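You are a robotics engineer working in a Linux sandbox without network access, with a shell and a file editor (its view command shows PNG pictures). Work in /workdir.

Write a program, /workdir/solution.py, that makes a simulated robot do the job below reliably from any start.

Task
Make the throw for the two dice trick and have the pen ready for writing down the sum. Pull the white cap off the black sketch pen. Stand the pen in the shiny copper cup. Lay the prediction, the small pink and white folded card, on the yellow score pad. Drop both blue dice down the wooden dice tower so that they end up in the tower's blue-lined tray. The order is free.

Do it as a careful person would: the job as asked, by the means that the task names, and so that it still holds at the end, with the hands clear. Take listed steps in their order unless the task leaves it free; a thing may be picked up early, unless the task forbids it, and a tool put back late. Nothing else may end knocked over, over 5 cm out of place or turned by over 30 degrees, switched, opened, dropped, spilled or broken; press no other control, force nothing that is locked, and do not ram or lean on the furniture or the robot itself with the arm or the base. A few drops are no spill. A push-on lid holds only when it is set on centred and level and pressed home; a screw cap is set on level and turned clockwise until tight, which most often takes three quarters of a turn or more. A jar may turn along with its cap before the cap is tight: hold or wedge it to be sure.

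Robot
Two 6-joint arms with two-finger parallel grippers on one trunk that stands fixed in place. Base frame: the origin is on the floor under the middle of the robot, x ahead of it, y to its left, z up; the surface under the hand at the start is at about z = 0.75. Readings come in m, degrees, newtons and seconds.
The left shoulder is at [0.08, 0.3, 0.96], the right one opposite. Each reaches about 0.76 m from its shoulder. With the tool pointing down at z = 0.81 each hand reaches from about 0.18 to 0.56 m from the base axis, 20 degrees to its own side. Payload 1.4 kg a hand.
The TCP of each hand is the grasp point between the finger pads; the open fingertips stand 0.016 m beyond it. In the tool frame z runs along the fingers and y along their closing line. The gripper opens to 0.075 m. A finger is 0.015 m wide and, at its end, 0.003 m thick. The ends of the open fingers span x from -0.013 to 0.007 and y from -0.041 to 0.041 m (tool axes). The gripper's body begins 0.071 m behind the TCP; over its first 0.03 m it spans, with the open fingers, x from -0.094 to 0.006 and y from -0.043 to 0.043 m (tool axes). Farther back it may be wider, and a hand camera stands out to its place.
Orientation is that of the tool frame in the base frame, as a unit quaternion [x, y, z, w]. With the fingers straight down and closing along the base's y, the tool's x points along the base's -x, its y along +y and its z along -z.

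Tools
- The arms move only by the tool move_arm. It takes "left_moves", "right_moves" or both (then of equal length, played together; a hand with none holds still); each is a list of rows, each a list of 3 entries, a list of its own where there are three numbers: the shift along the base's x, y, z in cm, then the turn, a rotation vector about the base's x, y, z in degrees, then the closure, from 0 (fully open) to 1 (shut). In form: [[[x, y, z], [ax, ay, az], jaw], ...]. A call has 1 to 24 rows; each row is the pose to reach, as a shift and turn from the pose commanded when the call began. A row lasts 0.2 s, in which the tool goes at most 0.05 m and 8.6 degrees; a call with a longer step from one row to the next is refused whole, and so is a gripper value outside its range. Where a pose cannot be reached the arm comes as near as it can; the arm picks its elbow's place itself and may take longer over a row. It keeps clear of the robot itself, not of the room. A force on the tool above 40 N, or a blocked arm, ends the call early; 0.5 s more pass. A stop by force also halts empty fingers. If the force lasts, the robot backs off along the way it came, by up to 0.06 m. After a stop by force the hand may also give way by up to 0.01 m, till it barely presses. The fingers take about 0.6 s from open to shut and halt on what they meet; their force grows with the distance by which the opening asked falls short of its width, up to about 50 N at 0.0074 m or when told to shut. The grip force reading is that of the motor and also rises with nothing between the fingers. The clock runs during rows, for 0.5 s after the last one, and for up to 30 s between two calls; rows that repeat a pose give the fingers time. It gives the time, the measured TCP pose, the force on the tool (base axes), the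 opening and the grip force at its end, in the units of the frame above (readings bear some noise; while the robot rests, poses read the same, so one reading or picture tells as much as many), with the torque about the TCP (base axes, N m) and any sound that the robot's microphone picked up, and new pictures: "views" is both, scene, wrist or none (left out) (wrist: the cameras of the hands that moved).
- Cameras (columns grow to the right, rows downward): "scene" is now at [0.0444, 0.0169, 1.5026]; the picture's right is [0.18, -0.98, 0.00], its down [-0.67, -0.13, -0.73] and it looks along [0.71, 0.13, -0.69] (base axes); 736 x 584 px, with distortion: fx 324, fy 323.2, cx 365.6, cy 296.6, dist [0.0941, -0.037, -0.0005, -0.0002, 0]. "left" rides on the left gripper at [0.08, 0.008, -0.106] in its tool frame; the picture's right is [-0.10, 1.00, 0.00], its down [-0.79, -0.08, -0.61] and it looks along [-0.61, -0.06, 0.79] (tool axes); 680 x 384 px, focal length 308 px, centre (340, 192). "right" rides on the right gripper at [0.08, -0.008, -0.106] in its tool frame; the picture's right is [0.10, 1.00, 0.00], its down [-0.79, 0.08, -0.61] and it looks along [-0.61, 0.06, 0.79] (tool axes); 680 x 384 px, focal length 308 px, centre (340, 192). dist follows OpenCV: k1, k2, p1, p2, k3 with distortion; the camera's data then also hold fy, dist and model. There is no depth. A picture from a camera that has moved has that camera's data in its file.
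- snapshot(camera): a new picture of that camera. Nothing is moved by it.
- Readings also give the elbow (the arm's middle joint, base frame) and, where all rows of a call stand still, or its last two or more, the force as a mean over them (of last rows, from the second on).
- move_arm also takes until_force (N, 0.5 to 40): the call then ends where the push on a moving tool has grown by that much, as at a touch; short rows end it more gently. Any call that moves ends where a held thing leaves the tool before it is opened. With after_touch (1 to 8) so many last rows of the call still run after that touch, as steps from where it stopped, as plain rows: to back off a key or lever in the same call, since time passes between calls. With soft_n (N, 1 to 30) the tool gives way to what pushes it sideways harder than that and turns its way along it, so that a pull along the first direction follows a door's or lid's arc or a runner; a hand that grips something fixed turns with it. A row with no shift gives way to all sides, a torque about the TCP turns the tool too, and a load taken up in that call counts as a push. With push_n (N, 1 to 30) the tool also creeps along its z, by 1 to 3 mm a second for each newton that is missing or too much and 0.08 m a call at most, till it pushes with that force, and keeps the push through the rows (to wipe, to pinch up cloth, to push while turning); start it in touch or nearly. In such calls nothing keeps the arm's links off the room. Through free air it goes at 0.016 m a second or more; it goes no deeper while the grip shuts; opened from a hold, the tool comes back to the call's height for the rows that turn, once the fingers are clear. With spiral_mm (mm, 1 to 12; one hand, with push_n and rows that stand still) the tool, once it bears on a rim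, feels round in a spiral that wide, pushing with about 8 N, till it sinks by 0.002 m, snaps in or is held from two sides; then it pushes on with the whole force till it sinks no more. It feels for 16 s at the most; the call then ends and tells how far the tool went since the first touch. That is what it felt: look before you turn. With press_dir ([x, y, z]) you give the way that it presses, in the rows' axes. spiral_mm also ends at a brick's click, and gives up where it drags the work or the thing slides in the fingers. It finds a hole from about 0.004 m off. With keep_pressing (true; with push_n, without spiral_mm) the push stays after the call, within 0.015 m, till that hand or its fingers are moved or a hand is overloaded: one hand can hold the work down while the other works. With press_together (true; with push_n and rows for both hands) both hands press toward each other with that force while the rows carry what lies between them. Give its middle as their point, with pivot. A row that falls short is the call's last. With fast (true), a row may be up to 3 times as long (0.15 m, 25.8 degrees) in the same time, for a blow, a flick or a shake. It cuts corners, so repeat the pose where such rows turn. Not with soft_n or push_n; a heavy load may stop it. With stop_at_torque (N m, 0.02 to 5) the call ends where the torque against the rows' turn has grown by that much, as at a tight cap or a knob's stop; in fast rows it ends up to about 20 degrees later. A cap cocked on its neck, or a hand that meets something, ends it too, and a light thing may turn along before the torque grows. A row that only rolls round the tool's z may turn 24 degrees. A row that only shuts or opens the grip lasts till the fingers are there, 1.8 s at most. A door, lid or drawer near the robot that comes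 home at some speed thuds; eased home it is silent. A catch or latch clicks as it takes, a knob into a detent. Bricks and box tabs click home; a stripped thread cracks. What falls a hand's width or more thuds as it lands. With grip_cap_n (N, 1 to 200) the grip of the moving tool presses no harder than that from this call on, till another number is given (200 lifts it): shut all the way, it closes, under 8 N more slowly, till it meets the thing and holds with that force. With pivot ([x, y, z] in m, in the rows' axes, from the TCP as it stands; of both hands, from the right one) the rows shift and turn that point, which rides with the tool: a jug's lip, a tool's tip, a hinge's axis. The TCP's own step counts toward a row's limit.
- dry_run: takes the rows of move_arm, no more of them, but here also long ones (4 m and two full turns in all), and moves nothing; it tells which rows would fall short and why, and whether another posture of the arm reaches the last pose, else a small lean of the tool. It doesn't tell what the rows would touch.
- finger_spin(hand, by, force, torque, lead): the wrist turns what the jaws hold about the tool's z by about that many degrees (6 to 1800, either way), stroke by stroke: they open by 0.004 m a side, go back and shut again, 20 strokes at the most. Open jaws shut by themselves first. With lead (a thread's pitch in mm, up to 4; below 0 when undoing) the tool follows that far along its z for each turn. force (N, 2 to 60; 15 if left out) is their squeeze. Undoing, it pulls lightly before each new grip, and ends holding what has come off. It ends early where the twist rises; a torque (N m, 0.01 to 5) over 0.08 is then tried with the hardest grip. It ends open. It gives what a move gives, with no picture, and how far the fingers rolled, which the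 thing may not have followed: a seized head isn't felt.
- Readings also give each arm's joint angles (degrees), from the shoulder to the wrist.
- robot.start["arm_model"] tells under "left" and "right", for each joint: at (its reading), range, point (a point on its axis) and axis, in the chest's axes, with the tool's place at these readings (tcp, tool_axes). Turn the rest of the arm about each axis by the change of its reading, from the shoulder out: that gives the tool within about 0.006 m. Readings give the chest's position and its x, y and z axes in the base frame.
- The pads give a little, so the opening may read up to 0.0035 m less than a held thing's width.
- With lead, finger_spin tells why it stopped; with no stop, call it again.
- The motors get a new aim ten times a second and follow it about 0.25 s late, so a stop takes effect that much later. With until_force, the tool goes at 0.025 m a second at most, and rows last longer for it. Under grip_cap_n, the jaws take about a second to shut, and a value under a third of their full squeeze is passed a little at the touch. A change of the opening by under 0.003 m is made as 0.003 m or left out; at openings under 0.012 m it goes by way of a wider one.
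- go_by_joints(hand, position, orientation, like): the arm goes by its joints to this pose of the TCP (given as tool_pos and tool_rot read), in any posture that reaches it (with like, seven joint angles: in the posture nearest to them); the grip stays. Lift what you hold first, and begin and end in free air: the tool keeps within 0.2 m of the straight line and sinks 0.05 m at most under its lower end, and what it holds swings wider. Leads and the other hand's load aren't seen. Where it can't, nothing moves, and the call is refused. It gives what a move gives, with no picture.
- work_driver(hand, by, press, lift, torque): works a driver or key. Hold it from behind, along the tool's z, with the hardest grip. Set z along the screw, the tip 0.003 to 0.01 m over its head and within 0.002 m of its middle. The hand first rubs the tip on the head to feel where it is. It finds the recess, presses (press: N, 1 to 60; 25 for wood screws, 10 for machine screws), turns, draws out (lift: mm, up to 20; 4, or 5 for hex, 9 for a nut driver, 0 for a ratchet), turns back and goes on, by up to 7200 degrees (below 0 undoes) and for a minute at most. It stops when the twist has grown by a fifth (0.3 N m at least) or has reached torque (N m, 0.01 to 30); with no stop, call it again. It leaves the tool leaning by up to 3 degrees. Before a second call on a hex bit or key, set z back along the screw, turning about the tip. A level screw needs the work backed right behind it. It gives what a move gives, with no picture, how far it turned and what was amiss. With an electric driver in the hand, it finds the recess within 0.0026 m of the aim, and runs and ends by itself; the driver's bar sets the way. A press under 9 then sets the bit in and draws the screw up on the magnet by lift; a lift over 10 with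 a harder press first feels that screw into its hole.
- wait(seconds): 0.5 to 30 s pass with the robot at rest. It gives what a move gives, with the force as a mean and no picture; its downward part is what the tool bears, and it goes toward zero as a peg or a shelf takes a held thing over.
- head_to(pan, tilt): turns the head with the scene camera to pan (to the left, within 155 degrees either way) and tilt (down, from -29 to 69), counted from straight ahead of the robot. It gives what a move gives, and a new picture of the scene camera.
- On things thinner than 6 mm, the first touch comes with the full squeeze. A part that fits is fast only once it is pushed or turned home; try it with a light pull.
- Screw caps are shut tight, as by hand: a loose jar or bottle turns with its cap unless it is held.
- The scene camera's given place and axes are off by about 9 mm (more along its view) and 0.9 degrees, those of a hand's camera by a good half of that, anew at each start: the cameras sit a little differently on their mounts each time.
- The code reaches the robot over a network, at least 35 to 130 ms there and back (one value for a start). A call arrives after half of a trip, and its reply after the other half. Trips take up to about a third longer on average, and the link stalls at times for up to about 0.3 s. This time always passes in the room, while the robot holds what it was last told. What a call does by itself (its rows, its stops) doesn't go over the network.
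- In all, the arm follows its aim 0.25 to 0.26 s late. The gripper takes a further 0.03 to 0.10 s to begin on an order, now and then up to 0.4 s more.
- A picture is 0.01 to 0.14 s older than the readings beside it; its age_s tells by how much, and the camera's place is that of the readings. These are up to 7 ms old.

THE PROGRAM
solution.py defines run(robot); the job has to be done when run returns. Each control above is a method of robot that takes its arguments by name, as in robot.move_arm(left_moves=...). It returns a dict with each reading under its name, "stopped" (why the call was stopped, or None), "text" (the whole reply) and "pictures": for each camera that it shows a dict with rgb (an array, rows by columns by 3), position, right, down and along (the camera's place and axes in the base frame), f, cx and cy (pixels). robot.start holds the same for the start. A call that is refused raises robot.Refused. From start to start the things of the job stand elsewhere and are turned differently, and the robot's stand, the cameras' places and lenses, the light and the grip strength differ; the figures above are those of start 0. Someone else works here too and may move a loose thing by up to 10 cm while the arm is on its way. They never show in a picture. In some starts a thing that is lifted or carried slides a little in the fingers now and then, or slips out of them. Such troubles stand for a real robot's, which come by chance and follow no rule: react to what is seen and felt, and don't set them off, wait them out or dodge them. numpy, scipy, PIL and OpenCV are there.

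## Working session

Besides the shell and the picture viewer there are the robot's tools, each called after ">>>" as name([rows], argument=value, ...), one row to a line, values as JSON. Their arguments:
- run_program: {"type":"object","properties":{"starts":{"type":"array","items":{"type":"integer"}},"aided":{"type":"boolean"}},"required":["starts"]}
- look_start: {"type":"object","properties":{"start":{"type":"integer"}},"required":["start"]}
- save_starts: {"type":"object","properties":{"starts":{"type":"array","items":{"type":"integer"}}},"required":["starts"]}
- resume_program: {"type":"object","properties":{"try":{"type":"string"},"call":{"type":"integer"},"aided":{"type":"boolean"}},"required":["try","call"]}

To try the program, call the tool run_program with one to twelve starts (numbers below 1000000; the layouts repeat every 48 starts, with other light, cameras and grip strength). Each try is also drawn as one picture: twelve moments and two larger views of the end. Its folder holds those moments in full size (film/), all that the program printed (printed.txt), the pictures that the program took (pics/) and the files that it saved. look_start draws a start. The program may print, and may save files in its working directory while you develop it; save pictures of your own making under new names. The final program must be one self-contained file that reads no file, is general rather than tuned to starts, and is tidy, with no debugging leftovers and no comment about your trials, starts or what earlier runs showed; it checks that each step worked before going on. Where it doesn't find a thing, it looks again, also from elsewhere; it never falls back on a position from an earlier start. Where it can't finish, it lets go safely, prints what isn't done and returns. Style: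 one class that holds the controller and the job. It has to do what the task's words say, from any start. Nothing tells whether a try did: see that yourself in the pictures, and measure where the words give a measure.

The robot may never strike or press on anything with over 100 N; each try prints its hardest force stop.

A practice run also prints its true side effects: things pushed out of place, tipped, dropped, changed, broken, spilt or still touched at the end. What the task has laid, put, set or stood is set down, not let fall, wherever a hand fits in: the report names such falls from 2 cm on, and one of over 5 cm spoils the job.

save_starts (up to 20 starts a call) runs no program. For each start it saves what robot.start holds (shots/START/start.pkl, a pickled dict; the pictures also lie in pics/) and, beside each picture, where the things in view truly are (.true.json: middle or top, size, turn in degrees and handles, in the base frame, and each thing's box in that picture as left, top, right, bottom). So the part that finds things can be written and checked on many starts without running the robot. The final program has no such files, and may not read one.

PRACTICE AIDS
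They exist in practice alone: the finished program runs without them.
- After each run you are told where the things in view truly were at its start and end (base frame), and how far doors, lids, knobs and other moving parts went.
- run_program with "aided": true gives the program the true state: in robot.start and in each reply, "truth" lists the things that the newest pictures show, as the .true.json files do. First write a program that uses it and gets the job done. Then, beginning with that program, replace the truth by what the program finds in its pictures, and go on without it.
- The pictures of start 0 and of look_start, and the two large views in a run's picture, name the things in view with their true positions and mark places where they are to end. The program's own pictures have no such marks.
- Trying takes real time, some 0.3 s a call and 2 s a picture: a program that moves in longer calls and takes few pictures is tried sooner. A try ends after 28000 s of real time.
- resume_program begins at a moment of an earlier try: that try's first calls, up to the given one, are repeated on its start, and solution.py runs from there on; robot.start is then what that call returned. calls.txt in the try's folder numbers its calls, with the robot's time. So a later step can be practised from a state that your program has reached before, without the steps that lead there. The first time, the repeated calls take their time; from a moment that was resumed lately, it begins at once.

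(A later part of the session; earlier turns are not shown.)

View /workdir/view/a.png

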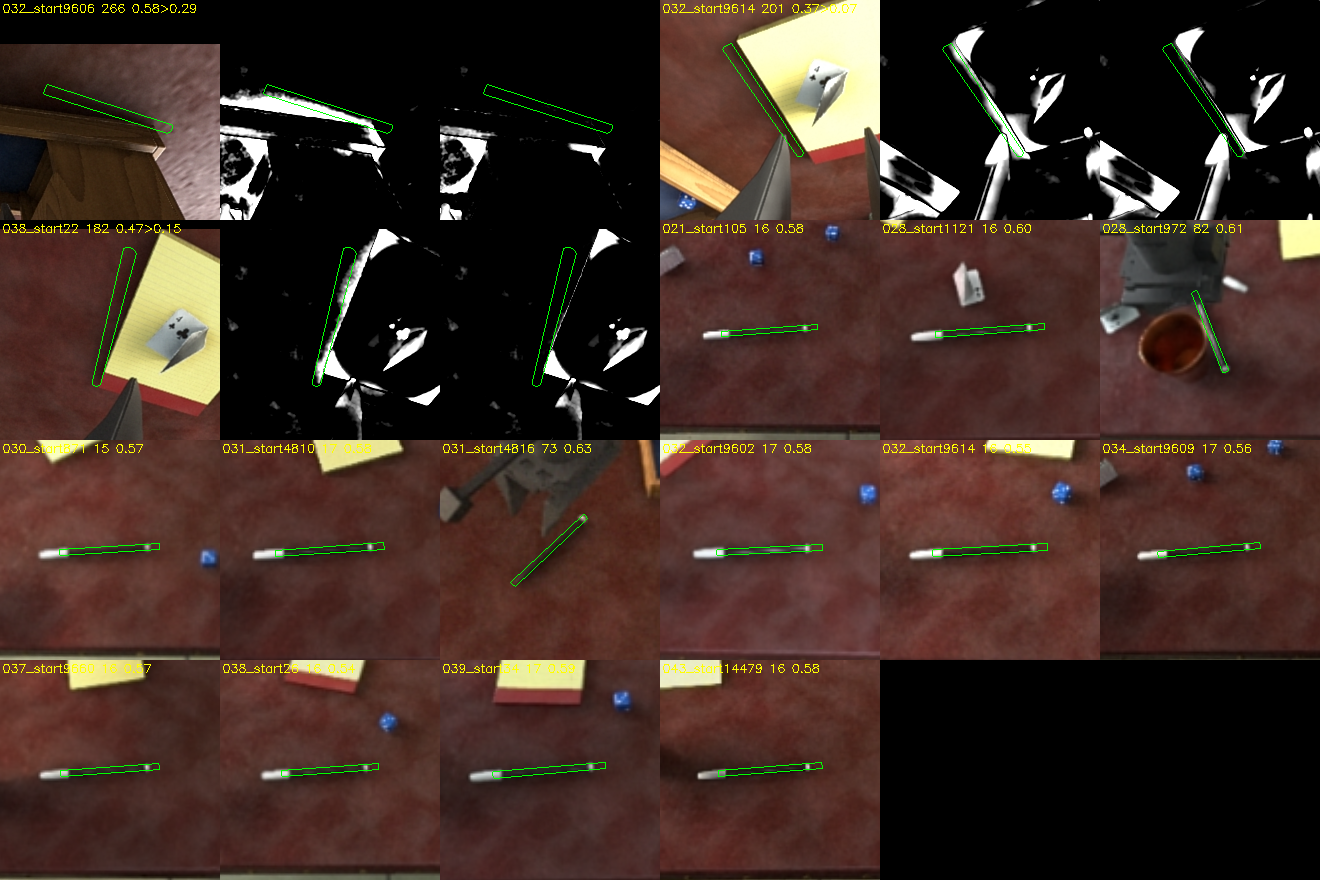

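```bash
cd /workdir; ls src dev; wc -l src/*.py; cat src/a_head.py src/b_geom.py
```

```text
dev:
__pycache__
build.sh
c_cup.py
camerr.py
dsim.py
dsim2.py
dsim3.py
ed.py
exp1.py
exp10.py
exp11.py
exp12.py
exp13.py
exp14.py
exp15.py
exp16.py
exp2.py
exp3.py
exp4.py
exp5.py
exp6.py
exp7.py
exp8.py
exp9.py
exp_base.py
featt.py
fing.pkl
fing0.py
fit0.py
fit1.py
kin.py
lg.sh
load.py
mk.sh
mock.py
mont.py
reach.py
rec.py
reg0.py
sum.sh
summ.py
t_body.py
t_body2.py
t_body3.py
t_card.py
t_card2.py
t_count.py
t_cup.py
t_d2.py
t_droop.py
t_droop2.py
t_droop3.py
t_drop.py
t_esc.py
t_find.py
t_fing.py
t_g4.py
t_pad.py
t_plan.py
t_rod.py
t_see.py
t_see2.py
t_shield.py
t_shield2.py
t_shield3.py
t_slide.py
t_sup.py
t_surv.py
t_thin.py
t_thin0.py
t_thin2.py
util.py
v.py

src:
a_head.py
b_geom.py
c_vision.py
d_things.py
e_core.py
f_motion.py
g_skills.py
z_run.py
   69 src/a_head.py
  217 src/b_geom.py
  192 src/c_vision.py
  282 src/d_things.py
  301 src/e_core.py
  170 src/f_motion.py
  488 src/g_skills.py
    4 src/z_run.py
 1723 total
"""Two dice trick: dice down the tower, card on the pad, pen uncapped and stood in the cup.

The arms and cameras are only roughly calibrated, so every hand picture is matched against the
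head camera's picture of the mottled table top. That refines a model of the joint and mount errors,
and all things and poses are then handled in one true frame (metres, degrees).
"""
from collections import Counter, namedtuple
from contextlib import suppress
from itertools import product

import cv2
import numpy as np
from scipy.optimize import least_squares
from scipy.sparse.csgraph import dijkstra
from scipy.spatial.distance import cdist
from scipy.spatial.transform import Rotation

HANDS = ("left", "right")
SIDE = {"left": 1, "right": -1}
OTHER = {"left": "right", "right": "left"}
TABLE = 0.75
MOST_STEPS, MOST_SETBACKS = 30, 8
UP = np.array([0.0, 0.0, 1.0])

# The arm: six joints, from the shoulder to the wrist.
UPPER_ARM, FOREARM, WRIST, ELBOW_BEND = 0.264, 0.2522, 0.074, 13.76
WRIST_TO_TCP = np.array([0.044, 0.0, 0.1663])
JOINT_LOW = np.array([-140.0, -84.0, 31.0, -85.0, 6.0, -114.0])
JOINT_HIGH = np.array([140.0, 114.0, 168.0, 85.0, 174.0, 114.0])
JOINT_FRICTION = np.array([0.15, 0.6, 0.4, 0.25, 0.28, 0.28])
JOINT_PLAY = np.array([0.15, 0.12, 0.15, 0.25, 0.25, 0.3])
JOINT_SWEEP = np.radians([0.55, 0.55, 0.45, 0.25, 0.18, 0.11])
PARKED = np.array([-70.0, 4.0, 104.0, 66.0, 90.0, 0.0])
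FULL_OPENING = 0.075
FINGERTIP = np.array([(0.006, 0.0, 0.0155), (-0.005, 0.0, 0.015)])
PINCH, PINCH_IN_AIR = np.array([0.001, 0.0, 0.01]), np.array([-0.001, 0.0, 0.006])
PALM = np.array([-0.03, 0.0, -0.045])
SIGHT = np.array([-0.42, 0.0, 0.91])
HOVER = 0.05
MARGIN = 0.004
TRUNK = [(np.array([0.0, 0.0, 0.8]), np.eye(3), np.array([0.17, 0.45, 0.078]), 0.0),
         (np.array([0.0, 0.0, 1.2]), np.eye(3), 0.4 * UP, 0.08),
         (np.array([0.06, 0.3, 0.91]), np.eye(3), 0.09 * UP, 0.07),
         (np.array([0.06, -0.3, 0.91]), np.eye(3), 0.09 * UP, 0.07)]

# Expected size of the calibration errors. Head: turn and shift of its camera. Each arm: joint
# zeros, sag under torque, play under gravity, turn and shift of its camera.
HEAD_ERROR = [0.6, 0.6, 0.6, 0.005, 0.005, 0.012]
ARM_ERROR = [0.8, 0.8, 0.8, 2.0, 2.0, 3.5, 0.05, 0.08, 0.3, 0.3, 0.15, 0.15,
             0.35, 0.35, 0.35, 0.0035, 0.0035, 0.007]
ERROR_SIZE = np.array(HEAD_ERROR + ARM_ERROR + ARM_ERROR)
ERROR_PART = {"scene": slice(0, 6), "left": slice(6, 24), "right": slice(24, 42)}

# The map of the table top.
MAP_CORNER, MAP_CELL, MAP_SHAPE = np.array([0.16, -0.72]), 0.002, (420, 720)
CLUTTER_HEIGHT = 0.03
SEARCH_SPOTS = [np.array([x, y, TABLE]) for x, y in ((0.42, 0.36), (0.66, 0.36), (0.68, 0.1), (0.42, 0.1),
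                                                     (0.42, -0.16), (0.66, -0.16), (0.68, -0.42), (0.42, -0.42))]

# The things. Like a pose of the TCP, a place is a point and axes; its point is level with the underside.
DIE = 0.018
CUP_RIM, CUP_FOOT, CUP_HEIGHT, CUP_FLOOR = 0.039, 0.022, 0.081, 0.004
PAD_HALF, PAD_BINDING, PAD_HEIGHT = (0.0525, 0.065), 0.018, 0.008
CARD_HALF, LEAF_LENGTH, LEAF_SLOPE = (0.022, 0.0145), 0.029, 60.0
PEN_LENGTH, PEN_RADIUS, BARREL_END = 0.128, 0.004, 0.104
CAP_LENGTH, CAP_RADIUS = 0.034, 0.005
TRAY_HALF, TRAY_HEIGHT, TRAY_FLOOR, TRAY_WALL = (0.056, 0.135), 0.03, 0.008, 0.008
SHAFT_MIDDLE, SHAFT_HALF, SHAFT_HEIGHT = 0.079, 0.048, 0.23
BAFFLE_END, OVER_TRAY = np.array([0.0, 0.089, 0.18]), np.array([0.0, -0.09, 0.074])


# ---------------------------------------------------------------------------- geometry

def rot_x(degrees):
    c, s = np.cos(np.radians(degrees)), np.sin(np.radians(degrees))
    return np.array([[1, 0, 0], [0, c, -s], [0, s, c]])


def rot_y(degrees):
    c, s = np.cos(np.radians(degrees)), np.sin(np.radians(degrees))
    return np.array([[c, 0, s], [0, 1, 0], [-s, 0, c]])


def rot_z(degrees):
    c, s = np.cos(np.radians(degrees)), np.sin(np.radians(degrees))
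    return np.array([[c, -s, 0], [s, c, 0], [0, 0, 1]])


def rot_vector(vector):
    return cv2.Rodrigues(np.radians(vector))[0]


def turn_between(before, after):
    """Rotation vector, in degrees about the base's axes, from one orientation to another."""
    return Rotation.from_matrix(after @ before.T).as_rotvec(degrees=True)


def wrap(degrees, period=360.0):
    return (degrees + period / 2) % period - period / 2


def heading_of(vector):
    return np.degrees(np.arctan2(vector[1], vector[0]))


def length(vector):
    return float(np.linalg.norm(vector))


def placed(pose, points):
    return points @ pose[1].T + pose[0]


def chain(outer, inner):
    return placed(outer, inner[0]), outer[1] @ inner[1]


def undo(pose):
    return -pose[0] @ pose[1], pose[1].T


def raised(pose, rise):
    return pose[0] + rise * UP, pose[1]


def drawn_back(pose, stroke):
    """A pose of the TCP shifted level, against the way that the fingers point."""
    return pose[0] - stroke * rot_z(heading_of(pose[1][:, 2]))[:, 0], pose[1]


def lying(point, heading, level=TABLE):
    return np.array([point[0], point[1], level]), rot_z(heading)


def first(option):
    return option[0]


def tool_axes(heading, tilt=0.0, roll=0.0):
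    """Fingers tilted from straight down toward a heading; unrolled, they close level."""
    return rot_z(heading) @ rot_y(180.0 - tilt) @ rot_z(roll)


def arm_base(hand):
    return np.array([0.06, 0.3 * SIDE[hand], 0.96])


def range_from(hand, point):
    return length((point[:2] - arm_base(hand)[:2]))


def hands_by_range(point):
    return sorted(HANDS, key=lambda hand: range_from(hand, point))


def bearing_from(hand, point):
    return heading_of(point[:2] - arm_base(hand)[:2])


def arm_chain(hand, joints):
    """Shoulder, elbow, the two wrist joints, the axis of the second, the TCP and the tool's axes."""
    side = SIDE[hand]
    swing = rot_z(-side * joints[0])
    shoulder = arm_base(hand) + 0.02 * swing[:, 0]
    elbow = shoulder + UPPER_ARM * swing @ rot_y(joints[1])[:, 2]
    pitch_joint = elbow + FOREARM * swing @ rot_y(joints[1] + joints[2] - ELBOW_BEND)[:, 2]
    pitched = swing @ rot_y(joints[1] + joints[2] + joints[3])
    yaw_joint = pitch_joint + WRIST * pitched[:, 2]
    axes = pitched @ rot_x(-side * (joints[4] - 90.0)) @ rot_z(-side * joints[5])
    return shoulder, elbow, pitch_joint, yaw_joint, -pitched[:, 0], yaw_joint + axes @ WRIST_TO_TCP, axes


def forward(hand, joints):
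    return arm_chain(hand, joints)[-2:]


def inverse(hand, position, axes):
    """The joint angles for a pose of the TCP, or None where it is out of reach."""
    side = SIDE[hand]
    wrist = position - axes @ WRIST_TO_TCP - arm_base(hand)
    swing = heading_of(wrist)
    local = rot_z(-swing) @ axes
    pitch = np.degrees(np.arctan2(local[0, 2], local[2, 2])) % 360
    yaw = -np.degrees(np.arcsin(np.clip(local[1, 2], -1, 1)))
    roll = heading_of((rot_y(pitch) @ rot_x(yaw)).T @ local[:, 0])
    out = np.hypot(wrist[0], wrist[1]) - 0.02 - WRIST * np.sin(np.radians(pitch))
    up = wrist[2] - WRIST * np.cos(np.radians(pitch))
    cosine = (out ** 2 + up ** 2 - UPPER_ARM ** 2 - FOREARM ** 2) / (2 * UPPER_ARM * FOREARM)
    if abs(cosine) > 1:
        return None
    bend = np.arccos(cosine)
    lift = np.degrees(np.arctan2(out, up) - np.arctan2(FOREARM * np.sin(bend), UPPER_ARM + FOREARM * cosine))
    elbow = np.degrees(bend) + ELBOW_BEND
    return np.array([-side * swing, lift, elbow, pitch - lift - elbow, 90.0 - side * yaw, -side * roll])


def solve(hand, position, axes):
    """The joint angles for a pose of the TCP, or None where they would leave their ranges."""
    joints = inverse(hand, position, axes)
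    return joints if joints is not None and (JOINT_LOW < joints).all() and (joints < JOINT_HIGH).all() else None


def gravity_torques(hand, joints):
    """Rough torque of the arm's weight on the shoulder, the elbow and the first two wrist joints."""
    shoulder, elbow, pitch_joint, yaw_joint, yaw_axis, _, axes = arm_chain(hand, joints)
    centres = np.array([(shoulder + elbow) / 2, (elbow + pitch_joint) / 2, (pitch_joint + yaw_joint) / 2,
                        yaw_joint, yaw_joint + 0.06 * axes[:, 2]])
    weights = np.array([14.0, 10.0, 4.5, 4.0, 6.0])
    pitch_axis = rot_z(-SIDE[hand] * joints[0])[:, 1]
    hinges = ((shoulder, pitch_axis, 0), (elbow, pitch_axis, 1), (pitch_joint, pitch_axis, 2),
              (yaw_joint, SIDE[hand] * yaw_axis, 4))
    levers = [(weights[link:] @ (centres[link:] - point), axis) for point, axis, link in hinges]
    return np.array([lever[0] * axis[1] - lever[1] * axis[0] for lever, axis in levers])


def joint_errors(errors, torques):
    """How far the joints truly stand from their readings."""
    offsets = errors[:6].copy()
    offsets[1:5] += (errors[6:10] + [0.04, 0.06, 0.15, 0.15]) * torques
    offsets[3:5] += (errors[10:12] + 0.1) * np.tanh(torques[2:] / 0.05)
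    return offsets


def box(low, high):
    return np.array(list(product(*zip(low, high))), float)


def ring(radius, height, count=20):
    angles = np.linspace(0, 2 * np.pi, count, endpoint=False)
    return np.stack([radius * np.cos(angles), radius * np.sin(angles), np.full(count, height)], axis=1)


def finger_solids(opening):
    """Convex pieces of the fingers and the gripper's body, in the tool frame."""
    tip = [(6, 0, 15.5), (6, 3, 15.5), (-4, 0, 15), (-4, 3, 15)]
    waist = [(6, 0, -10), (6, 7.3, -10), (-29.5, 0, -10)]
    root = [(6, 23.5, -50), (6, 25, -70), (6, 0, -70), (-70, 0, -50), (-94, 0, -60), (-94, 25, -60)]
    solids = [(np.array(piece) / 1000 + [0, opening / 2, 0]) * [1, side, 1]
              for side in (1, -1) for piece in (tip + waist, waist + root)]
    return solids + [box((-0.094, -0.05, -0.09), (0.006, 0.05, -0.064))]


def hand_spheres(opening, mount):
    """Spheres (x, y, z, radius) that cover the hand and its camera, in the tool frame."""
    finger = np.array([(5, 1.5, 14, 2), (-7, 1.5, 13, 3), (2, 3, 0, 4), (0, 5, -15, 6), (-2, 9, -32, 9),
                       (-5, 13, -55, 12), (-17, 3, 0, 4), (-28, 4, -15, 6), (-42, 7, -34, 9),
                       (-62, 10, -52, 11), (-84, 13, -65, 12), (-35, 13, -58, 13)]) / 1000
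    finger = finger + [0, opening / 2, 0, 0]
    rail = [(x, y, -0.078, 0.016) for x in (-0.008, -0.044, -0.08) for y in (-0.03, 0.0, 0.03)]
    motors = [(-0.044, 0, -0.11, 0.032), (-0.044, 0, -0.165, 0.034), (-0.08, 0, -0.10, 0.018)]
    stalk = [(x, 0, -0.116, 0.008) for x in (0.0, 0.025, 0.05, 0.07)]
    camera = mount[0] + box((-0.011, -0.011, -0.023), (0.011, 0.011, -0.001)) @ mount[1]
    return np.vstack([finger, finger * [1, -1, 1, 1], rail, motors, stalk, np.c_[camera, np.full(8, 0.002)]])


def arm_spheres(hand, joints, on_hand):
    """Spheres that cover the arm from the elbow on, in the base frame; those on the hand come first."""
    _, elbow, pitch_joint, yaw_joint, yaw_axis, position, axes = arm_chain(hand, joints)
    links = [(*(yaw_joint + 0.055 * yaw_axis), 0.04), (*pitch_joint, 0.045), (*elbow, 0.055)]
    links += [(*(elbow + share * (pitch_joint - elbow)), 0.042) for share in (0.25, 0.5, 0.75)]
    return np.vstack([np.c_[on_hand[:, :3] @ axes.T + position, on_hand[:, 3]], links])


def arm_solids(hand, joints):
    """Convex solids that cover the arm up to the gripper's body, in the base frame."""
    shoulder, elbow, pitch_joint, yaw_joint, yaw_axis, *pose = arm_chain(hand, joints)
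    ball = np.vstack([ring(0.7, -0.7, 8), ring(1, 0, 12), ring(0.7, 0.7, 8), UP, -UP])
    links = ((shoulder, elbow, 0.07), (elbow, pitch_joint, 0.06), (pitch_joint, yaw_joint + 0.055 * yaw_axis, 0.052))
    on_hand = (box((-0.1, -0.045, -0.21), (0.0, 0.045, -0.08)), box((0.0, -0.025, -0.14), (0.105, 0.025, -0.095)))
    return ([np.vstack([start + radius * ball, end + radius * ball]) for start, end, radius in links] +
            [placed(pose, solid) for solid in on_hand])


def solid_distance(solid, points):
    """Distance of points from a block: centre, axes, half sizes and the radius round its z axis."""
    centre, axes, half, radius = solid
    beyond = np.abs((points - centre) @ axes) - half
    flat = np.linalg.norm(np.maximum(beyond[:, :2], 0), axis=1) + np.minimum(beyond[:, :2].max(axis=1), 0) - radius
    return np.hypot(np.maximum(flat, 0), np.maximum(beyond[:, 2], 0)) + np.minimum(np.maximum(flat, beyond[:, 2]), 0)


def share_hidden(points, camera, solids):
    """The share of some points that solids hide, or nearly hide, from a camera."""
    lines = np.linspace(points, [camera], 16)[1:].reshape(-1, 3)
    gaps = np.reshape([solid_distance(solid, lines) for solid in solids], (-1, len(points)))
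    return (gaps < 0.01).any(axis=0).mean()
```

```bash
cd /workdir; cat src/c_vision.py src/d_things.py
```

```text
# ---------------------------------------------------------------------------- pictures

def ramp(values, low, high):
    return np.clip((values - low) / (high - low), 0, 1)


def disc(radius):
    return cv2.getStructuringElement(cv2.MORPH_ELLIPSE, (2 * radius + 1,) * 2)


def make_view(picture, zoom=1):
    """A picture without lens distortion, split into log colour ratios and brightness."""
    lens = np.array([[picture["f"], 0, picture["cx"]], [0, picture.get("fy", picture["f"]), picture["cy"]], [0, 0, 1]])
    rgb = np.asarray(picture["rgb"], np.float32)
    zoomed = np.diag([zoom, zoom, 1.0]) @ lens
    if zoom != 1 or "dist" in picture:
        size = (rgb.shape[1] * zoom, rgb.shape[0] * zoom)
        maps = cv2.initUndistortRectifyMap(lens, np.array(picture.get("dist", [0.0] * 5), float), None, zoomed,
                                           size, cv2.CV_32FC1)
        rgb = cv2.remap(rgb, *maps, cv2.INTER_LINEAR)
    smooth = cv2.GaussianBlur(rgb, (0, 0), 0.9) + 4
    return {"lens": zoomed, "red": np.log(smooth[..., 0] / smooth[..., 1]), "light": smooth[..., 1].copy(),
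            "warm": np.log(smooth[..., 1] / smooth[..., 2]), "colours": {}, "grounds": {}, "zoom": zoom,
            "valid": np.ones(rgb.shape[:2], np.float32), "at": np.array(picture["position"], float),
            "axes": np.array([picture["right"], picture["down"], picture["along"]], float)}


def project(view, points):
    seen = (points - view["at"]) @ view["axes"].T @ view["lens"].T
    return seen[..., :2] / np.maximum(seen[..., 2:], 0.005)


def sight_lines(view, pixels):
    """Directions, in the camera's own axes, through pixels."""
    return np.c_[pixels, np.ones(len(pixels))] @ np.linalg.inv(view["lens"]).T


def onto_level(at, directions, height):
    return at + directions * (height - at[2]) / np.minimum(directions[:, 2:], -1e-3)


def map_points(cells):
    return np.c_[MAP_CORNER + MAP_CELL * np.asarray(cells, float), np.full(len(cells), TABLE)]


def map_range(point):
    """The distance of each cell of the map from a point."""
    rows, columns = np.ogrid[:MAP_SHAPE[0], :MAP_SHAPE[1]]
    row, column = (point[:2] - MAP_CORNER) / MAP_CELL
    return np.hypot(rows - row, columns - column) * MAP_CELL


def map_distance(taken):
    """The distance of each cell of the map from the nearest one that is taken."""
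    return cv2.distanceTransform(np.uint8(~taken), cv2.DIST_L2, 5).clip(0, 500) * MAP_CELL


def map_cells(points):
    cells = np.rint((np.atleast_2d(points)[:, :2] - MAP_CORNER) / MAP_CELL).astype(int)
    return tuple(np.clip(cells, 0, np.array(MAP_SHAPE) - 1).T)


def to_map(view, image, height=TABLE):
    """An image laid flat on a level plane: rows run along x, columns along y."""
    plane = np.array([[0, MAP_CELL, MAP_CORNER[0]], [MAP_CELL, 0, MAP_CORNER[1]], [0, 0, height]])
    plane[:, 2] -= view["at"]
    warp = view["lens"] @ view["axes"] @ plane
    flat = cv2.warpPerspective(image, warp, MAP_SHAPE[::-1], flags=cv2.INTER_LINEAR | cv2.WARP_INVERSE_MAP)
    rows, columns = np.ogrid[:MAP_SHAPE[0], :MAP_SHAPE[1]]
    return flat * (warp[2, 0] * columns + warp[2, 1] * rows + warp[2, 2] > 0.02)


def paint(image, view, solids, value, margin=0):
    """Draws the outlines of convex solids, filled, into an image."""
    for solid in solids:
        ahead = solid[(solid - view["at"]) @ view["axes"][2] > 0.01]
        if len(ahead):
            hull = cv2.convexHull(np.clip(project(view, ahead), -4000, 4000).astype(np.int32))
            cv2.fillConvexPoly(image, hull, value)
            cv2.polylines(image, [hull], True, value, 2 * margin + 1)
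    return image


def bare_table(view):
    red, warm = view["red"], view["warm"]
    bare = (red > 0.24) & (red + warm < 1.3) & (warm > -0.3) & (warm < np.minimum(1.2 * red - 0.1, 0.45))
    return bare.astype(np.float32) * view["valid"]


def table_points(view):
    """Points all over the table top: the convex hull of the largest stretch of its colour."""
    bare = cv2.morphologyEx(bare_table(view).astype(np.uint8), cv2.MORPH_OPEN, np.ones((13, 13)))
    outline = max(cv2.findContours(bare, cv2.RETR_EXTERNAL, cv2.CHAIN_APPROX_SIMPLE)[0], key=cv2.contourArea)
    inside = cv2.fillConvexPoly(np.zeros_like(bare), cv2.convexHull(outline), 1)
    pixels = np.argwhere(inside[::6, ::6])[:, ::-1] * 6
    return onto_level(view["at"], sight_lines(view, pixels) @ view["axes"], TABLE)


def table_pattern(view, farthest=2.0):
    """The table top's mottling on the map, with even contrast, and where it is known."""
    known = to_map(view, cv2.erode(bare_table(view), np.ones((9, 9)))) > 0.99
    known = (known & (map_range(view["at"]) < farthest)).astype(np.float32)
    red = to_map(view, view["red"]).astype(np.float32)

    def local_mean(image, size):
        return cv2.GaussianBlur(image * known, (0, 0), size) / (cv2.GaussianBlur(known, (0, 0), size) + 1e-3)

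    detail = local_mean(red, 1.2) - local_mean(red, 4.5)
    return np.clip(detail / (local_mean(np.abs(detail), 8) + 0.003), -2.5, 2.5) * known, known


def match_patches(seen, reference, reach, most=70, half=14):
    """Map cells of patches of one table pattern, and where they lie in another."""
    (pattern, known), (target, target_known) = seen, reference
    size, border = 2 * half + 1, half + reach
    usable = (cv2.blur(known, (size, size)) > 0.7) & (cv2.blur(target_known, (size, size)) > 0.5)
    target = np.pad(target, border)
    cells = np.argwhere(usable[half:-half:6, half:-half:6]) * 6 + half
    sources, found = [], []
    for row, column in cells[np.random.default_rng(0).permutation(len(cells))[:most]]:
        fit = cv2.matchTemplate(target[row:row + 2 * border + 1, column:column + 2 * border + 1],
                                pattern[row - half:row + half + 1, column - half:column + half + 1],
                                cv2.TM_CCOEFF_NORMED)
        i, j = np.unravel_index(fit.argmax(), fit.shape)
        if fit[i, j] > 0.4 and 0 < min(i, j) and max(i, j) < 2 * reach:
            peak = [(a - c) / (2 * min(a - 2 * b + c, -1e-6)) for a, b, c in (fit[i - 1:i + 2, j], fit[i, j - 1:j + 2])]
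            sources.append((row, column))
            found.append((row + i - reach + peak[0], column + j - reach + peak[1]))
    return np.array(sources, float), np.array(found, float)


def agreeing_matches(sources, found, tolerance):
    """Only the matches that one view of a plane explains."""
    if len(sources) < 10:
        return [], []
    _, agree = cv2.findHomography(sources, found, cv2.RANSAC, tolerance)
    agree = np.zeros(len(sources), bool) if agree is None else agree.ravel() > 0
    if agree.sum() < max(10, 0.3 * len(sources)):
        return [], []
    return map_points(sources[agree]), map_points(found[agree])


def climb(score, start, steps, rounds=4):
    """Pattern search for a high score; returns the score and its place."""
    best, steps = np.array(start, float), np.array(steps, float)
    top, tried = score(best), set()
    moves = [move for move in product(*[(1, -1, 0) if step else (0,) for step in steps]) if 0 < np.abs(move).sum() < 3]
    for _ in range(rounds):
        for _ in range(12):
            before = top
            for move in moves:
                trial = best + move * steps
                if (key := tuple(trial.round(7))) not in tried and (value := score(trial)) > top:
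                    top, best = value, trial
                tried.add(key)
            if top == before:
                break
        steps = steps / 2
    return top, best


def sample(image, pixels):
    pixels = np.asarray(pixels, np.float32).reshape(-1, 1, 2)
    return cv2.remap(image, pixels, None, cv2.INTER_LINEAR, borderMode=cv2.BORDER_REPLICATE)[:, 0]


def camera_shift(views, mount):
    """How far a hand's camera sits from its given place, by the open fingers' outline, and how clear that is."""
    corners = np.array([(6, 21.3, -45), (6, 7.3, -10), (6, 5.4, 0), (6, 3.4, 12), (6, 1.5, 15.5), (2, 0, 15.3),
                        (-4, 0, 14), (-15, 0, 4), (-29, 0, -9.5)]) / 1000 + [0, FULL_OPENING / 2, 0]
    stations = np.linspace(0, len(corners) - 1, 57)
    outline = np.stack([np.interp(stations, np.arange(len(corners)), corners[:, k]) for k in range(3)], axis=1)
    images = [np.dstack([view["red"], view["warm"], 0.3 * np.log(view["light"])]) for view in views]

    def contrast(shift, gap):
        steps = []
        for side in (1, -1):
            edge = project({"at": mount[0] + shift, "axes": mount[1], "lens": views[0]["lens"]}, outline * [1, side, 1])
            along = np.gradient(edge, axis=0)
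            outward = gap * along[:, ::-1] * [-1, 1] / np.linalg.norm(along, axis=1, keepdims=True)
            steps += [sample(image, edge + outward) - sample(image, edge - outward) for image in images]
        return np.tanh(np.linalg.norm(steps, axis=-1) / 0.35).mean()

    grid = np.array(list(product(range(-5, 6), range(-5, 6), range(-4, 5)))) * [0.0025, 0.0025, 0.006] @ mount[1]
    shift = max(grid, key=lambda s: contrast(s, 5.0))
    axes = mount[1] * [[1], [1], [3]]
    for gap, step in ((4.0, 0.001), (1.8, 0.0005)):
        quality, more = climb(lambda s: contrast(shift + s @ axes, gap), np.zeros(3), [step] * 3)
        shift = shift + more @ axes
    return shift, quality


# ---------------------------------------------------------------------------- things

def block(half, low, high, middle=(0.0, 0.0)):
    return box((-half[0], -half[1], low), (half[0], half[1], high)) + [*middle, 0.0]


def rod(start, end, radius):
    """A round rod that lies along x."""
    return np.vstack([ring(radius, x, 8)[:, ::-1] for x in (start, end)]) + CAP_RADIUS * UP


HINGE = np.array([(-CARD_HALF[0], -CARD_HALF[1], 0.001), (CARD_HALF[0], -CARD_HALF[1], 0.001)])
CARD = [block(CARD_HALF, 0, 0.001),
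        np.vstack([HINGE, HINGE + LEAF_LENGTH * rot_x(LEAF_SLOPE)[:, 1], HINGE + 0.026 * rot_x(45)[:, 1]])]
CUBE = block((DIE / 2, DIE / 2), 0, DIE)
THROW = CUBE + TRAY_FLOOR * UP
TOWER = [block((SHAFT_HALF, SHAFT_HALF), 0, SHAFT_HEIGHT, (0, SHAFT_MIDDLE)), block(TRAY_HALF, 0, TRAY_HEIGHT)]
OPEN_TOWER = [block((SHAFT_HALF, SHAFT_HALF), 0, BAFFLE_END[2], (0, SHAFT_MIDDLE)), TOWER[1]] + [
    block((SHAFT_HALF, 0.001), 0, SHAFT_HEIGHT - 0.004, (0, SHAFT_HALF - 0.003)) @ rot_z(turn) + [0, SHAFT_MIDDLE, 0]
    for turn in range(0, 360, 90)]
LINING = block((TRAY_HALF[0] - TRAY_WALL, 0.07), 0.018, 0.018, (0, -0.055))
TRAY_SPOTS = list(product((-0.035, 0.0, 0.035), (-0.115, -0.075, -0.035, 0.005), [0.018]))
CUP = np.vstack([ring(CUP_FOOT, 0), ring(CUP_RIM, CUP_HEIGHT)])
PAD = block((PAD_HALF[0], PAD_HALF[1] + PAD_BINDING), 0, PAD_HEIGHT)
BARREL, PLUG = rod(0, PEN_LENGTH, PEN_RADIUS), rod(0, 0.005, PEN_RADIUS)
CAP = rod(-CAP_LENGTH / 2, CAP_LENGTH / 2, CAP_RADIUS)
CAP_ON = rod(BARREL_END, BARREL_END + CAP_LENGTH, CAP_RADIUS)
PEN = np.vstack([BARREL[:8], CAP_ON[8:]])

# body: its convex solids. parts: solids, colour and weight of what is matched in pictures. period: the turn
# after which it looks the same. mark: what stands out best. least: the likeness from which it counts as found.
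Kind = namedtuple("Kind", "body parts period mark shade least")
KINDS = {
    "tower": Kind(TOWER, [(TOWER, "tower", 0.8), ([LINING], "lining", 0.2)], 360, TOWER[0], "wood", 0.45),
    "cup": Kind([CUP], [([ring(CUP_RIM, CUP_HEIGHT)], "copper", 1)], 0, block((0.03, 0.03), CUP_HEIGHT, CUP_HEIGHT),
                "copper", 0.5),
    "pad": Kind([PAD], [([block(PAD_HALF, 0, PAD_HEIGHT)], "white", 1)], 180, block((0.06, 0.06), 0, 0), "white", 0.65),
    "die": Kind([CUBE], [([CUBE], "blue", 1)], 90, block((DIE / 2, DIE / 2), DIE / 2, DIE / 2), "blue", 0.45),
    "pen": Kind([PEN], [([PEN], "thin", 0.6), ([CAP_ON], "ivory", 0.4)], 360, PEN, "thin", 0.45),
    "barrel": Kind([BARREL], [([BARREL], "thin", 0.8), ([PLUG], "ivory", 0.2)], 360, BARREL, "thin", 0.45),
    "card": Kind(CARD, [(CARD, "pale", 1)], 360, block((0.017, 0.017), 0.01, 0.01), "pale", 0.58),
    "cap": Kind([CAP], [([CAP], "ivory", 1)], 180, CAP, "ivory", 0.55),
    "throw": Kind([THROW], [([THROW], "spotted", 1)], 90, block((DIE / 2, DIE / 2), DIE, DIE), "spotted", 0.2),
}
TARGETS, DICE = ("tower", "cup", "pad"), ("first die", "second die")


def kind_of(name):
    return KINDS[name.split()[-1]]


def body_of(name, place):
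    return [placed(place, solid) for solid in kind_of(name).body]


def middle_of(name, place):
    return placed(place, kind_of(name).mark.mean(axis=0))


def bounds(name, place):
    """Blocks that cover a thing; the tower's mouth is left open."""
    if name == "cup":
        return [(placed(place, (share - 1 / 6) * CUP_HEIGHT * UP), place[1], CUP_HEIGHT / 6 * UP,
                 CUP_FOOT + share * (CUP_RIM - CUP_FOOT)) for share in (1 / 3, 2 / 3, 1)]
    return [(placed(place, (solid.min(axis=0) + solid.max(axis=0)) / 2), place[1], np.ptp(solid, axis=0) / 2, 0.0)
            for solid in (OPEN_TOWER if name == "tower" else kind_of(name).body)]


def ground(view, name):
    """A channel of a view as it would be with nothing on the table."""
    if name not in view["grounds"]:
        bare = bare_table(view)
        small = [cv2.resize(image, None, fx=0.125, fy=0.125, interpolation=cv2.INTER_AREA)
                 for image in (view[name] * bare, bare)]
        total, weight = (cv2.GaussianBlur(image, (0, 0), 3) + 0.02 * cv2.GaussianBlur(image, (0, 0), 12) +
                         1e-4 * (image.mean() + 1e-3) for image in small)
        view["grounds"][name] = cv2.resize(total / weight, bare.shape[::-1])
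    return view["grounds"][name]


def off_median(image):
    """How far each pixel, of values from -1 to 7, lies above the median of its neighbourhood."""
    small = cv2.resize(image, None, fx=0.5, fy=0.5, interpolation=cv2.INTER_AREA)
    median = cv2.medianBlur(np.uint8(np.clip(32 * small + 32.5, 0, 255)), 27)
    return image - cv2.resize(median.astype(np.float32) / 32 - 1, image.shape[::-1])


def colour(view, name):
    """How well each pixel has a named colour, from 0 to 1."""
    red, warm, light = view["red"], view["warm"], view["light"]
    halo = disc(view["zoom"])

    def of(other):
        return colour(view, other)

    def excess(channel):
        return view[channel] - ground(view, channel)

    recipes = {
        "grey": lambda: ramp(red / ground(view, "red"), 0.85, 0.5) * ramp(red + warm, -0.6, -0.3),
        "gain": lambda: light / ground(view, "light"),
        "pale": lambda: cv2.erode(of("grey") * ramp(of("gain"), 0.5, 0.85), halo),
        "white": lambda: cv2.erode(of("grey") * ramp(of("gain"), 1.3, 1.9), halo),
        "dull": lambda: ramp(off_median(red), -0.08, -0.22),
        "thin": lambda: np.maximum(of("dull"), ramp(np.abs(off_median(np.log(light))), 0.25, 0.5)),
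        "ivory": lambda: cv2.erode(ramp(off_median(np.log(light)), 0.25, 0.6) * ramp(red, 0.4, 0.25), halo),
        "lining": lambda: ramp(red + warm, 0.1, -0.3),
        "blue": lambda: cv2.morphologyEx(of("lining"), cv2.MORPH_CLOSE, np.ones((5, 5))),
        "pips": lambda: ramp(cv2.morphologyEx(np.log(light), cv2.MORPH_TOPHAT, disc(4)), 0.12, 0.3) * of("blue"),
        "spotted": lambda: cv2.erode(cv2.dilate(of("pips"), disc(6)), disc(3)),
        "copper": lambda: ramp(excess("red") + excess("warm"), 0.2, 0.55) * ramp(red, 0.4, 0.6),
        "wood": lambda: ramp(excess("warm") - excess("red"), 0.1, 0.25) * ramp(red, 0.06, 0.14),
        "tower": lambda: np.maximum(of("wood"), ramp(red + warm, 0.3, 0.0) * ramp(of("gain"), 2, 1.5)),
    }
    if name not in view["colours"]:
        view["colours"][name] = recipes[name]().astype(np.float32)
    return view["colours"][name]


def evidence(view, solids, name, unsure=()):
    """A colour's vote and the share that can be seen, within the outlines of convex solids and round them."""
    outlines = [project(view, solid) for solid in solids]
    corners = np.vstack(outlines)
    band = int(np.clip(0.25 * np.sqrt(cv2.contourArea(cv2.convexHull(corners.astype(np.float32)))), 4, 18))
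    low, high = corners.min(axis=0).astype(int) - band - 1, corners.max(axis=0).astype(int) + band + 2
    start, end = np.maximum(low, 0), np.minimum(high, view["valid"].shape[::-1])
    if (end <= start).any() or (high - low).max() > 1200:
        return np.zeros((2, 2))
    inside, around = np.zeros((2, *(high - low)[::-1]), np.uint8)
    for outline in outlines:
        hull = cv2.convexHull(np.rint((outline - low) * 16).astype(np.int32))
        cv2.fillConvexPoly(inside, hull, 255, cv2.LINE_AA, 4)
        cv2.polylines(around, [hull], True, 255, 2 * band, cv2.LINE_AA, 4)
    around = cv2.subtract(around, inside)
    for solid in unsure:
        cv2.fillConvexPoly(around, cv2.convexHull(np.rint(project(view, solid) - low).astype(np.int32)), 0)
    window = np.s_[start[1]:end[1], start[0]:end[0]]
    crop = np.s_[start[1] - low[1]:end[1] - low[1], start[0] - low[0]:end[0] - low[0]]
    valid = view["valid"][window]
    vote = (colour(view, name)[window] - 0.5) * valid
    return np.array([[np.vdot(image, mask[crop].astype(np.float32)) / (cv2.sumElems(mask)[0] + 1)
                      for image in (vote, valid)] for mask in (inside, around)])


def telling_views(name, place, views):
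    """The cup is known by its mouth, which has to be seen from above."""
    lines = [view["at"] - middle_of(name, place) for view in views] if name == "cup" else [UP] * len(views)
    return [view for view, line in zip(views, lines) if line[2] > 0.4 * length(line)]


def likeness(name, place, views, sharpness=2):
    """From 0 to 1: how well a thing's colours fill its outline and, with some `sharpness`, end at it."""
    unsure, total = body_of(name, place) if name == "cup" else [], 0.0
    for solids, shade, weight in kind_of(name).parts:
        votes = np.zeros((2, 2))
        for view in telling_views(name, place, views):
            votes += evidence(view, [placed(place, solid) for solid in solids], shade, unsure)
        fill, spill = votes[:, 0] / np.maximum(votes[:, 1], 0.5)
        total += weight * (0.5 + fill) * (0.5 - spill) ** sharpness
    return total


def share_seen(name, place, views):
    shares = [evidence(view, body_of(name, place), "gain")[0, 1] for view in telling_views(name, place, views)]
    return max(shares, default=0.0)


def fit_place(name, views, middle, headings=None, level=TABLE):
    """The best likeness and place of a thing whose mark lies near a point."""
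    kind = kind_of(name)
    size, centre = np.ptp(kind.mark, axis=0)[:2], kind.mark.mean(axis=0)
    steps = np.r_[size / 4, np.clip(12 * size.min() / size.max(), 3, 12) * (kind.period > 0)]

    def improve(place, steps, rounds):
        def varied(values):
            return chain(place, lying(centre + [*values[:2], 0] - rot_z(values[2]) @ centre, values[2], 0.0))

        quality, values = climb(lambda values: likeness(name, varied(values), views), np.zeros(3), steps, rounds)
        return quality, varied(values)

    headings = np.arange(0, max(kind.period, 1), 30) if headings is None else headings
    rough = [improve(lying(middle - rot_z(heading) @ centre, heading, level), steps * [1, 1, 0], 2)
             for heading in headings]
    return max((improve(place, steps, 5) for _, place in sorted(rough, key=first)[-3:]), key=first)


def without_slide(name, place, last):
    """A rod with a hidden end seems to slide along itself; where it lies on its last line, that is taken back."""
    aside = placed(undo(last), middle_of(name, place))[1]
    turn = wrap(heading_of(place[1][:, 0]) - heading_of(last[1][:, 0]), 180)
    if abs(aside) > 0.01 or abs(turn) > 10:
        return place
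    centre = kind_of(name).mark.mean(axis=0)
    return chain(last, lying(centre + [0, aside, 0] - rot_z(turn) @ centre, turn, 0.0))


def find(name, views, region, count=3):
    """Likenesses and places of what looks like a thing in a region of the map."""
    kind = kind_of(name)
    half = np.ptp(kind.mark, axis=0)[:2] / 2 / MAP_CELL
    reach = int(1.8 * half.max()) + 4
    grid = np.stack(np.mgrid[-reach:reach + 1, -reach:reach + 1], axis=-1)
    turns = [0] if half[0] == half[1] else np.arange(0, 180, 25 * half[1] / half[0] + 4)
    low, high = TABLE + kind.mark[:, 2].min(), TABLE + kind.mark[:, 2].max()
    flat = np.mean([np.minimum(to_map(view, shade * view["valid"], low),
                               1 - to_map(view, (1 - shade) * view["valid"], high))
                    for view in views for shade in [colour(view, kind.shade)]], axis=0)
    answers = []
    for turn in turns:
        beyond = (np.abs(grid @ rot_z(turn)[:2, :2]) - half).max(axis=-1)
        inside, around = beyond < 0, (beyond > 1) & (beyond < 3 + 0.6 * half.min())
        answers.append(cv2.filter2D(flat, -1, (inside / inside.sum() - around / around.sum()).astype(np.float32)))
    best, found = np.max(answers, axis=0) * region, []
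    while len(found) < count and best.max() > 0.12:
        cell = np.unravel_index(best.argmax(), best.shape)
        turn, middle = turns[np.argmax([answer[cell] for answer in answers])], map_points([cell])[0]
        headings = np.arange(turn, turn + kind.period, 180) if len(turns) > 1 else None
        found.append(fit_place(name, views, middle, headings))
        best[map_range(middle) < 0.008 + 1.4 * half.max() * MAP_CELL] = 0
    return found


# ---------------------------------------------------------------------------- grasps

def pinch(point, heading, tilt, floor=None, lean=0.0):
    """The pose of the TCP, in a thing's frame, with the fingertips round a point and `floor` above its underside."""
    axes = rot_x(lean) @ tool_axes(heading, tilt)
    position = np.array(point, float) - axes @ (PINCH_IN_AIR if floor is None else PINCH)
    if floor is not None:
        position[2] = floor - (FINGERTIP @ axes.T)[:, 2].min()
    return position, axes


# Costs and grasps. The card is taken by the faces of its raised leaf, the pen with the fingertips on the table.
TILTS = (0, 15, 30, 42, 52)
DIE_GRASPS = [((wrap(heading, 90) / 20) ** 2 + tilt / 60, pinch((0, 0, DIE / 2), heading, tilt, 0.002))
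              for heading in range(0, 360, 15) for tilt in TILTS if heading % 90 != 45]
CARD_GRASPS = [(abs(tilt) / 60 + cost, pinch((0, 0, 0.018), heading, tilt, floor, lean))
               for heading in (0, 180) for tilt in (-30, -15) + TILTS
               for cost, floor, lean in ((0, 0.007, 0), (4, 0.014, 0), (5, 0.01, 15), (5, 0.01, -15),
                                         (9, 0.013, 28), (9, 0.013, -28))]
PEN_GRASPS = [(tilt / 60 + 100 * abs(along - 0.06), pinch((along, 0, PEN_RADIUS), heading, tilt, -0.002))
              for along in (0.06, 0.025, 0.095) for heading in (0, 180) for tilt in TILTS]
BUTT_GRASPS = [(abs(tilt - 40) / 20, pinch((0.024, 0, PEN_RADIUS), 0, tilt, -0.002)) for tilt in (35, 40, 48)]
CAP_GRASP = pinch((BARREL_END + 0.021, 0, CAP_RADIUS), 180, 52)
CAP_SEAT = np.array([BARREL_END + CAP_LENGTH / 2, 0.0, 0.0]), np.eye(3)
TIP_GRASP = pinch((BARREL_END - 0.012, 0, CAP_RADIUS), 180, 55)
NO_LOAD = np.zeros((0, 4))
OPENINGS = {"die": 0.05, "card": 0.048, "pen": 0.036, "barrel": 0.036, "cap": 0.03}
HELD_WIDTHS = {"die": (0.012, 0.027), "card": (0.004, 0.014), "pen": (0.003, 0.011), "barrel": (0.003, 0.011),
               "cap": (0.004, 0.013)}
DROP_OPENING = 0.03
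FALLS = (0.036, 0.043, 0.055, 0.07)
UNGUARDED = 14
RAKE_TIP = np.array([0.012, 0.0, -0.005])
STROKES = (0.07, 0.04, 0.025)
PULLS = (0.07, 0.1)


def opening_for(name):
    return OPENINGS[name.split()[-1]]


def load_spheres(name, grasp):
    """Spheres that mark out a held thing, in the tool frame."""
    points = np.vstack(kind_of(name).body)
    corners = box(points.min(axis=0), points.max(axis=0))
    centres = placed(undo(grasp), np.vstack([corners, (corners + corners.mean(axis=0)) / 2]))
    return np.c_[centres, np.full(len(centres), 0.001)]


def hardship(hand, pose, clearance, rise):
    """How awkward it is to come down onto a pose; infinite where it can't be done."""
    postures = []
    for step in {0.0, rise}:
        postures.append(solve(hand, *raised(pose, step)))
        if postures[-1] is None:
            return np.inf
    gap, slack = min(map(clearance, postures)), np.minimum(postures - JOINT_LOW, JOINT_HIGH - postures).min()
    return np.inf if gap < 0.002 else 3 * ramp(gap, 0.025, 0.0) ** 2 + ramp(slack, 15, 0)
```

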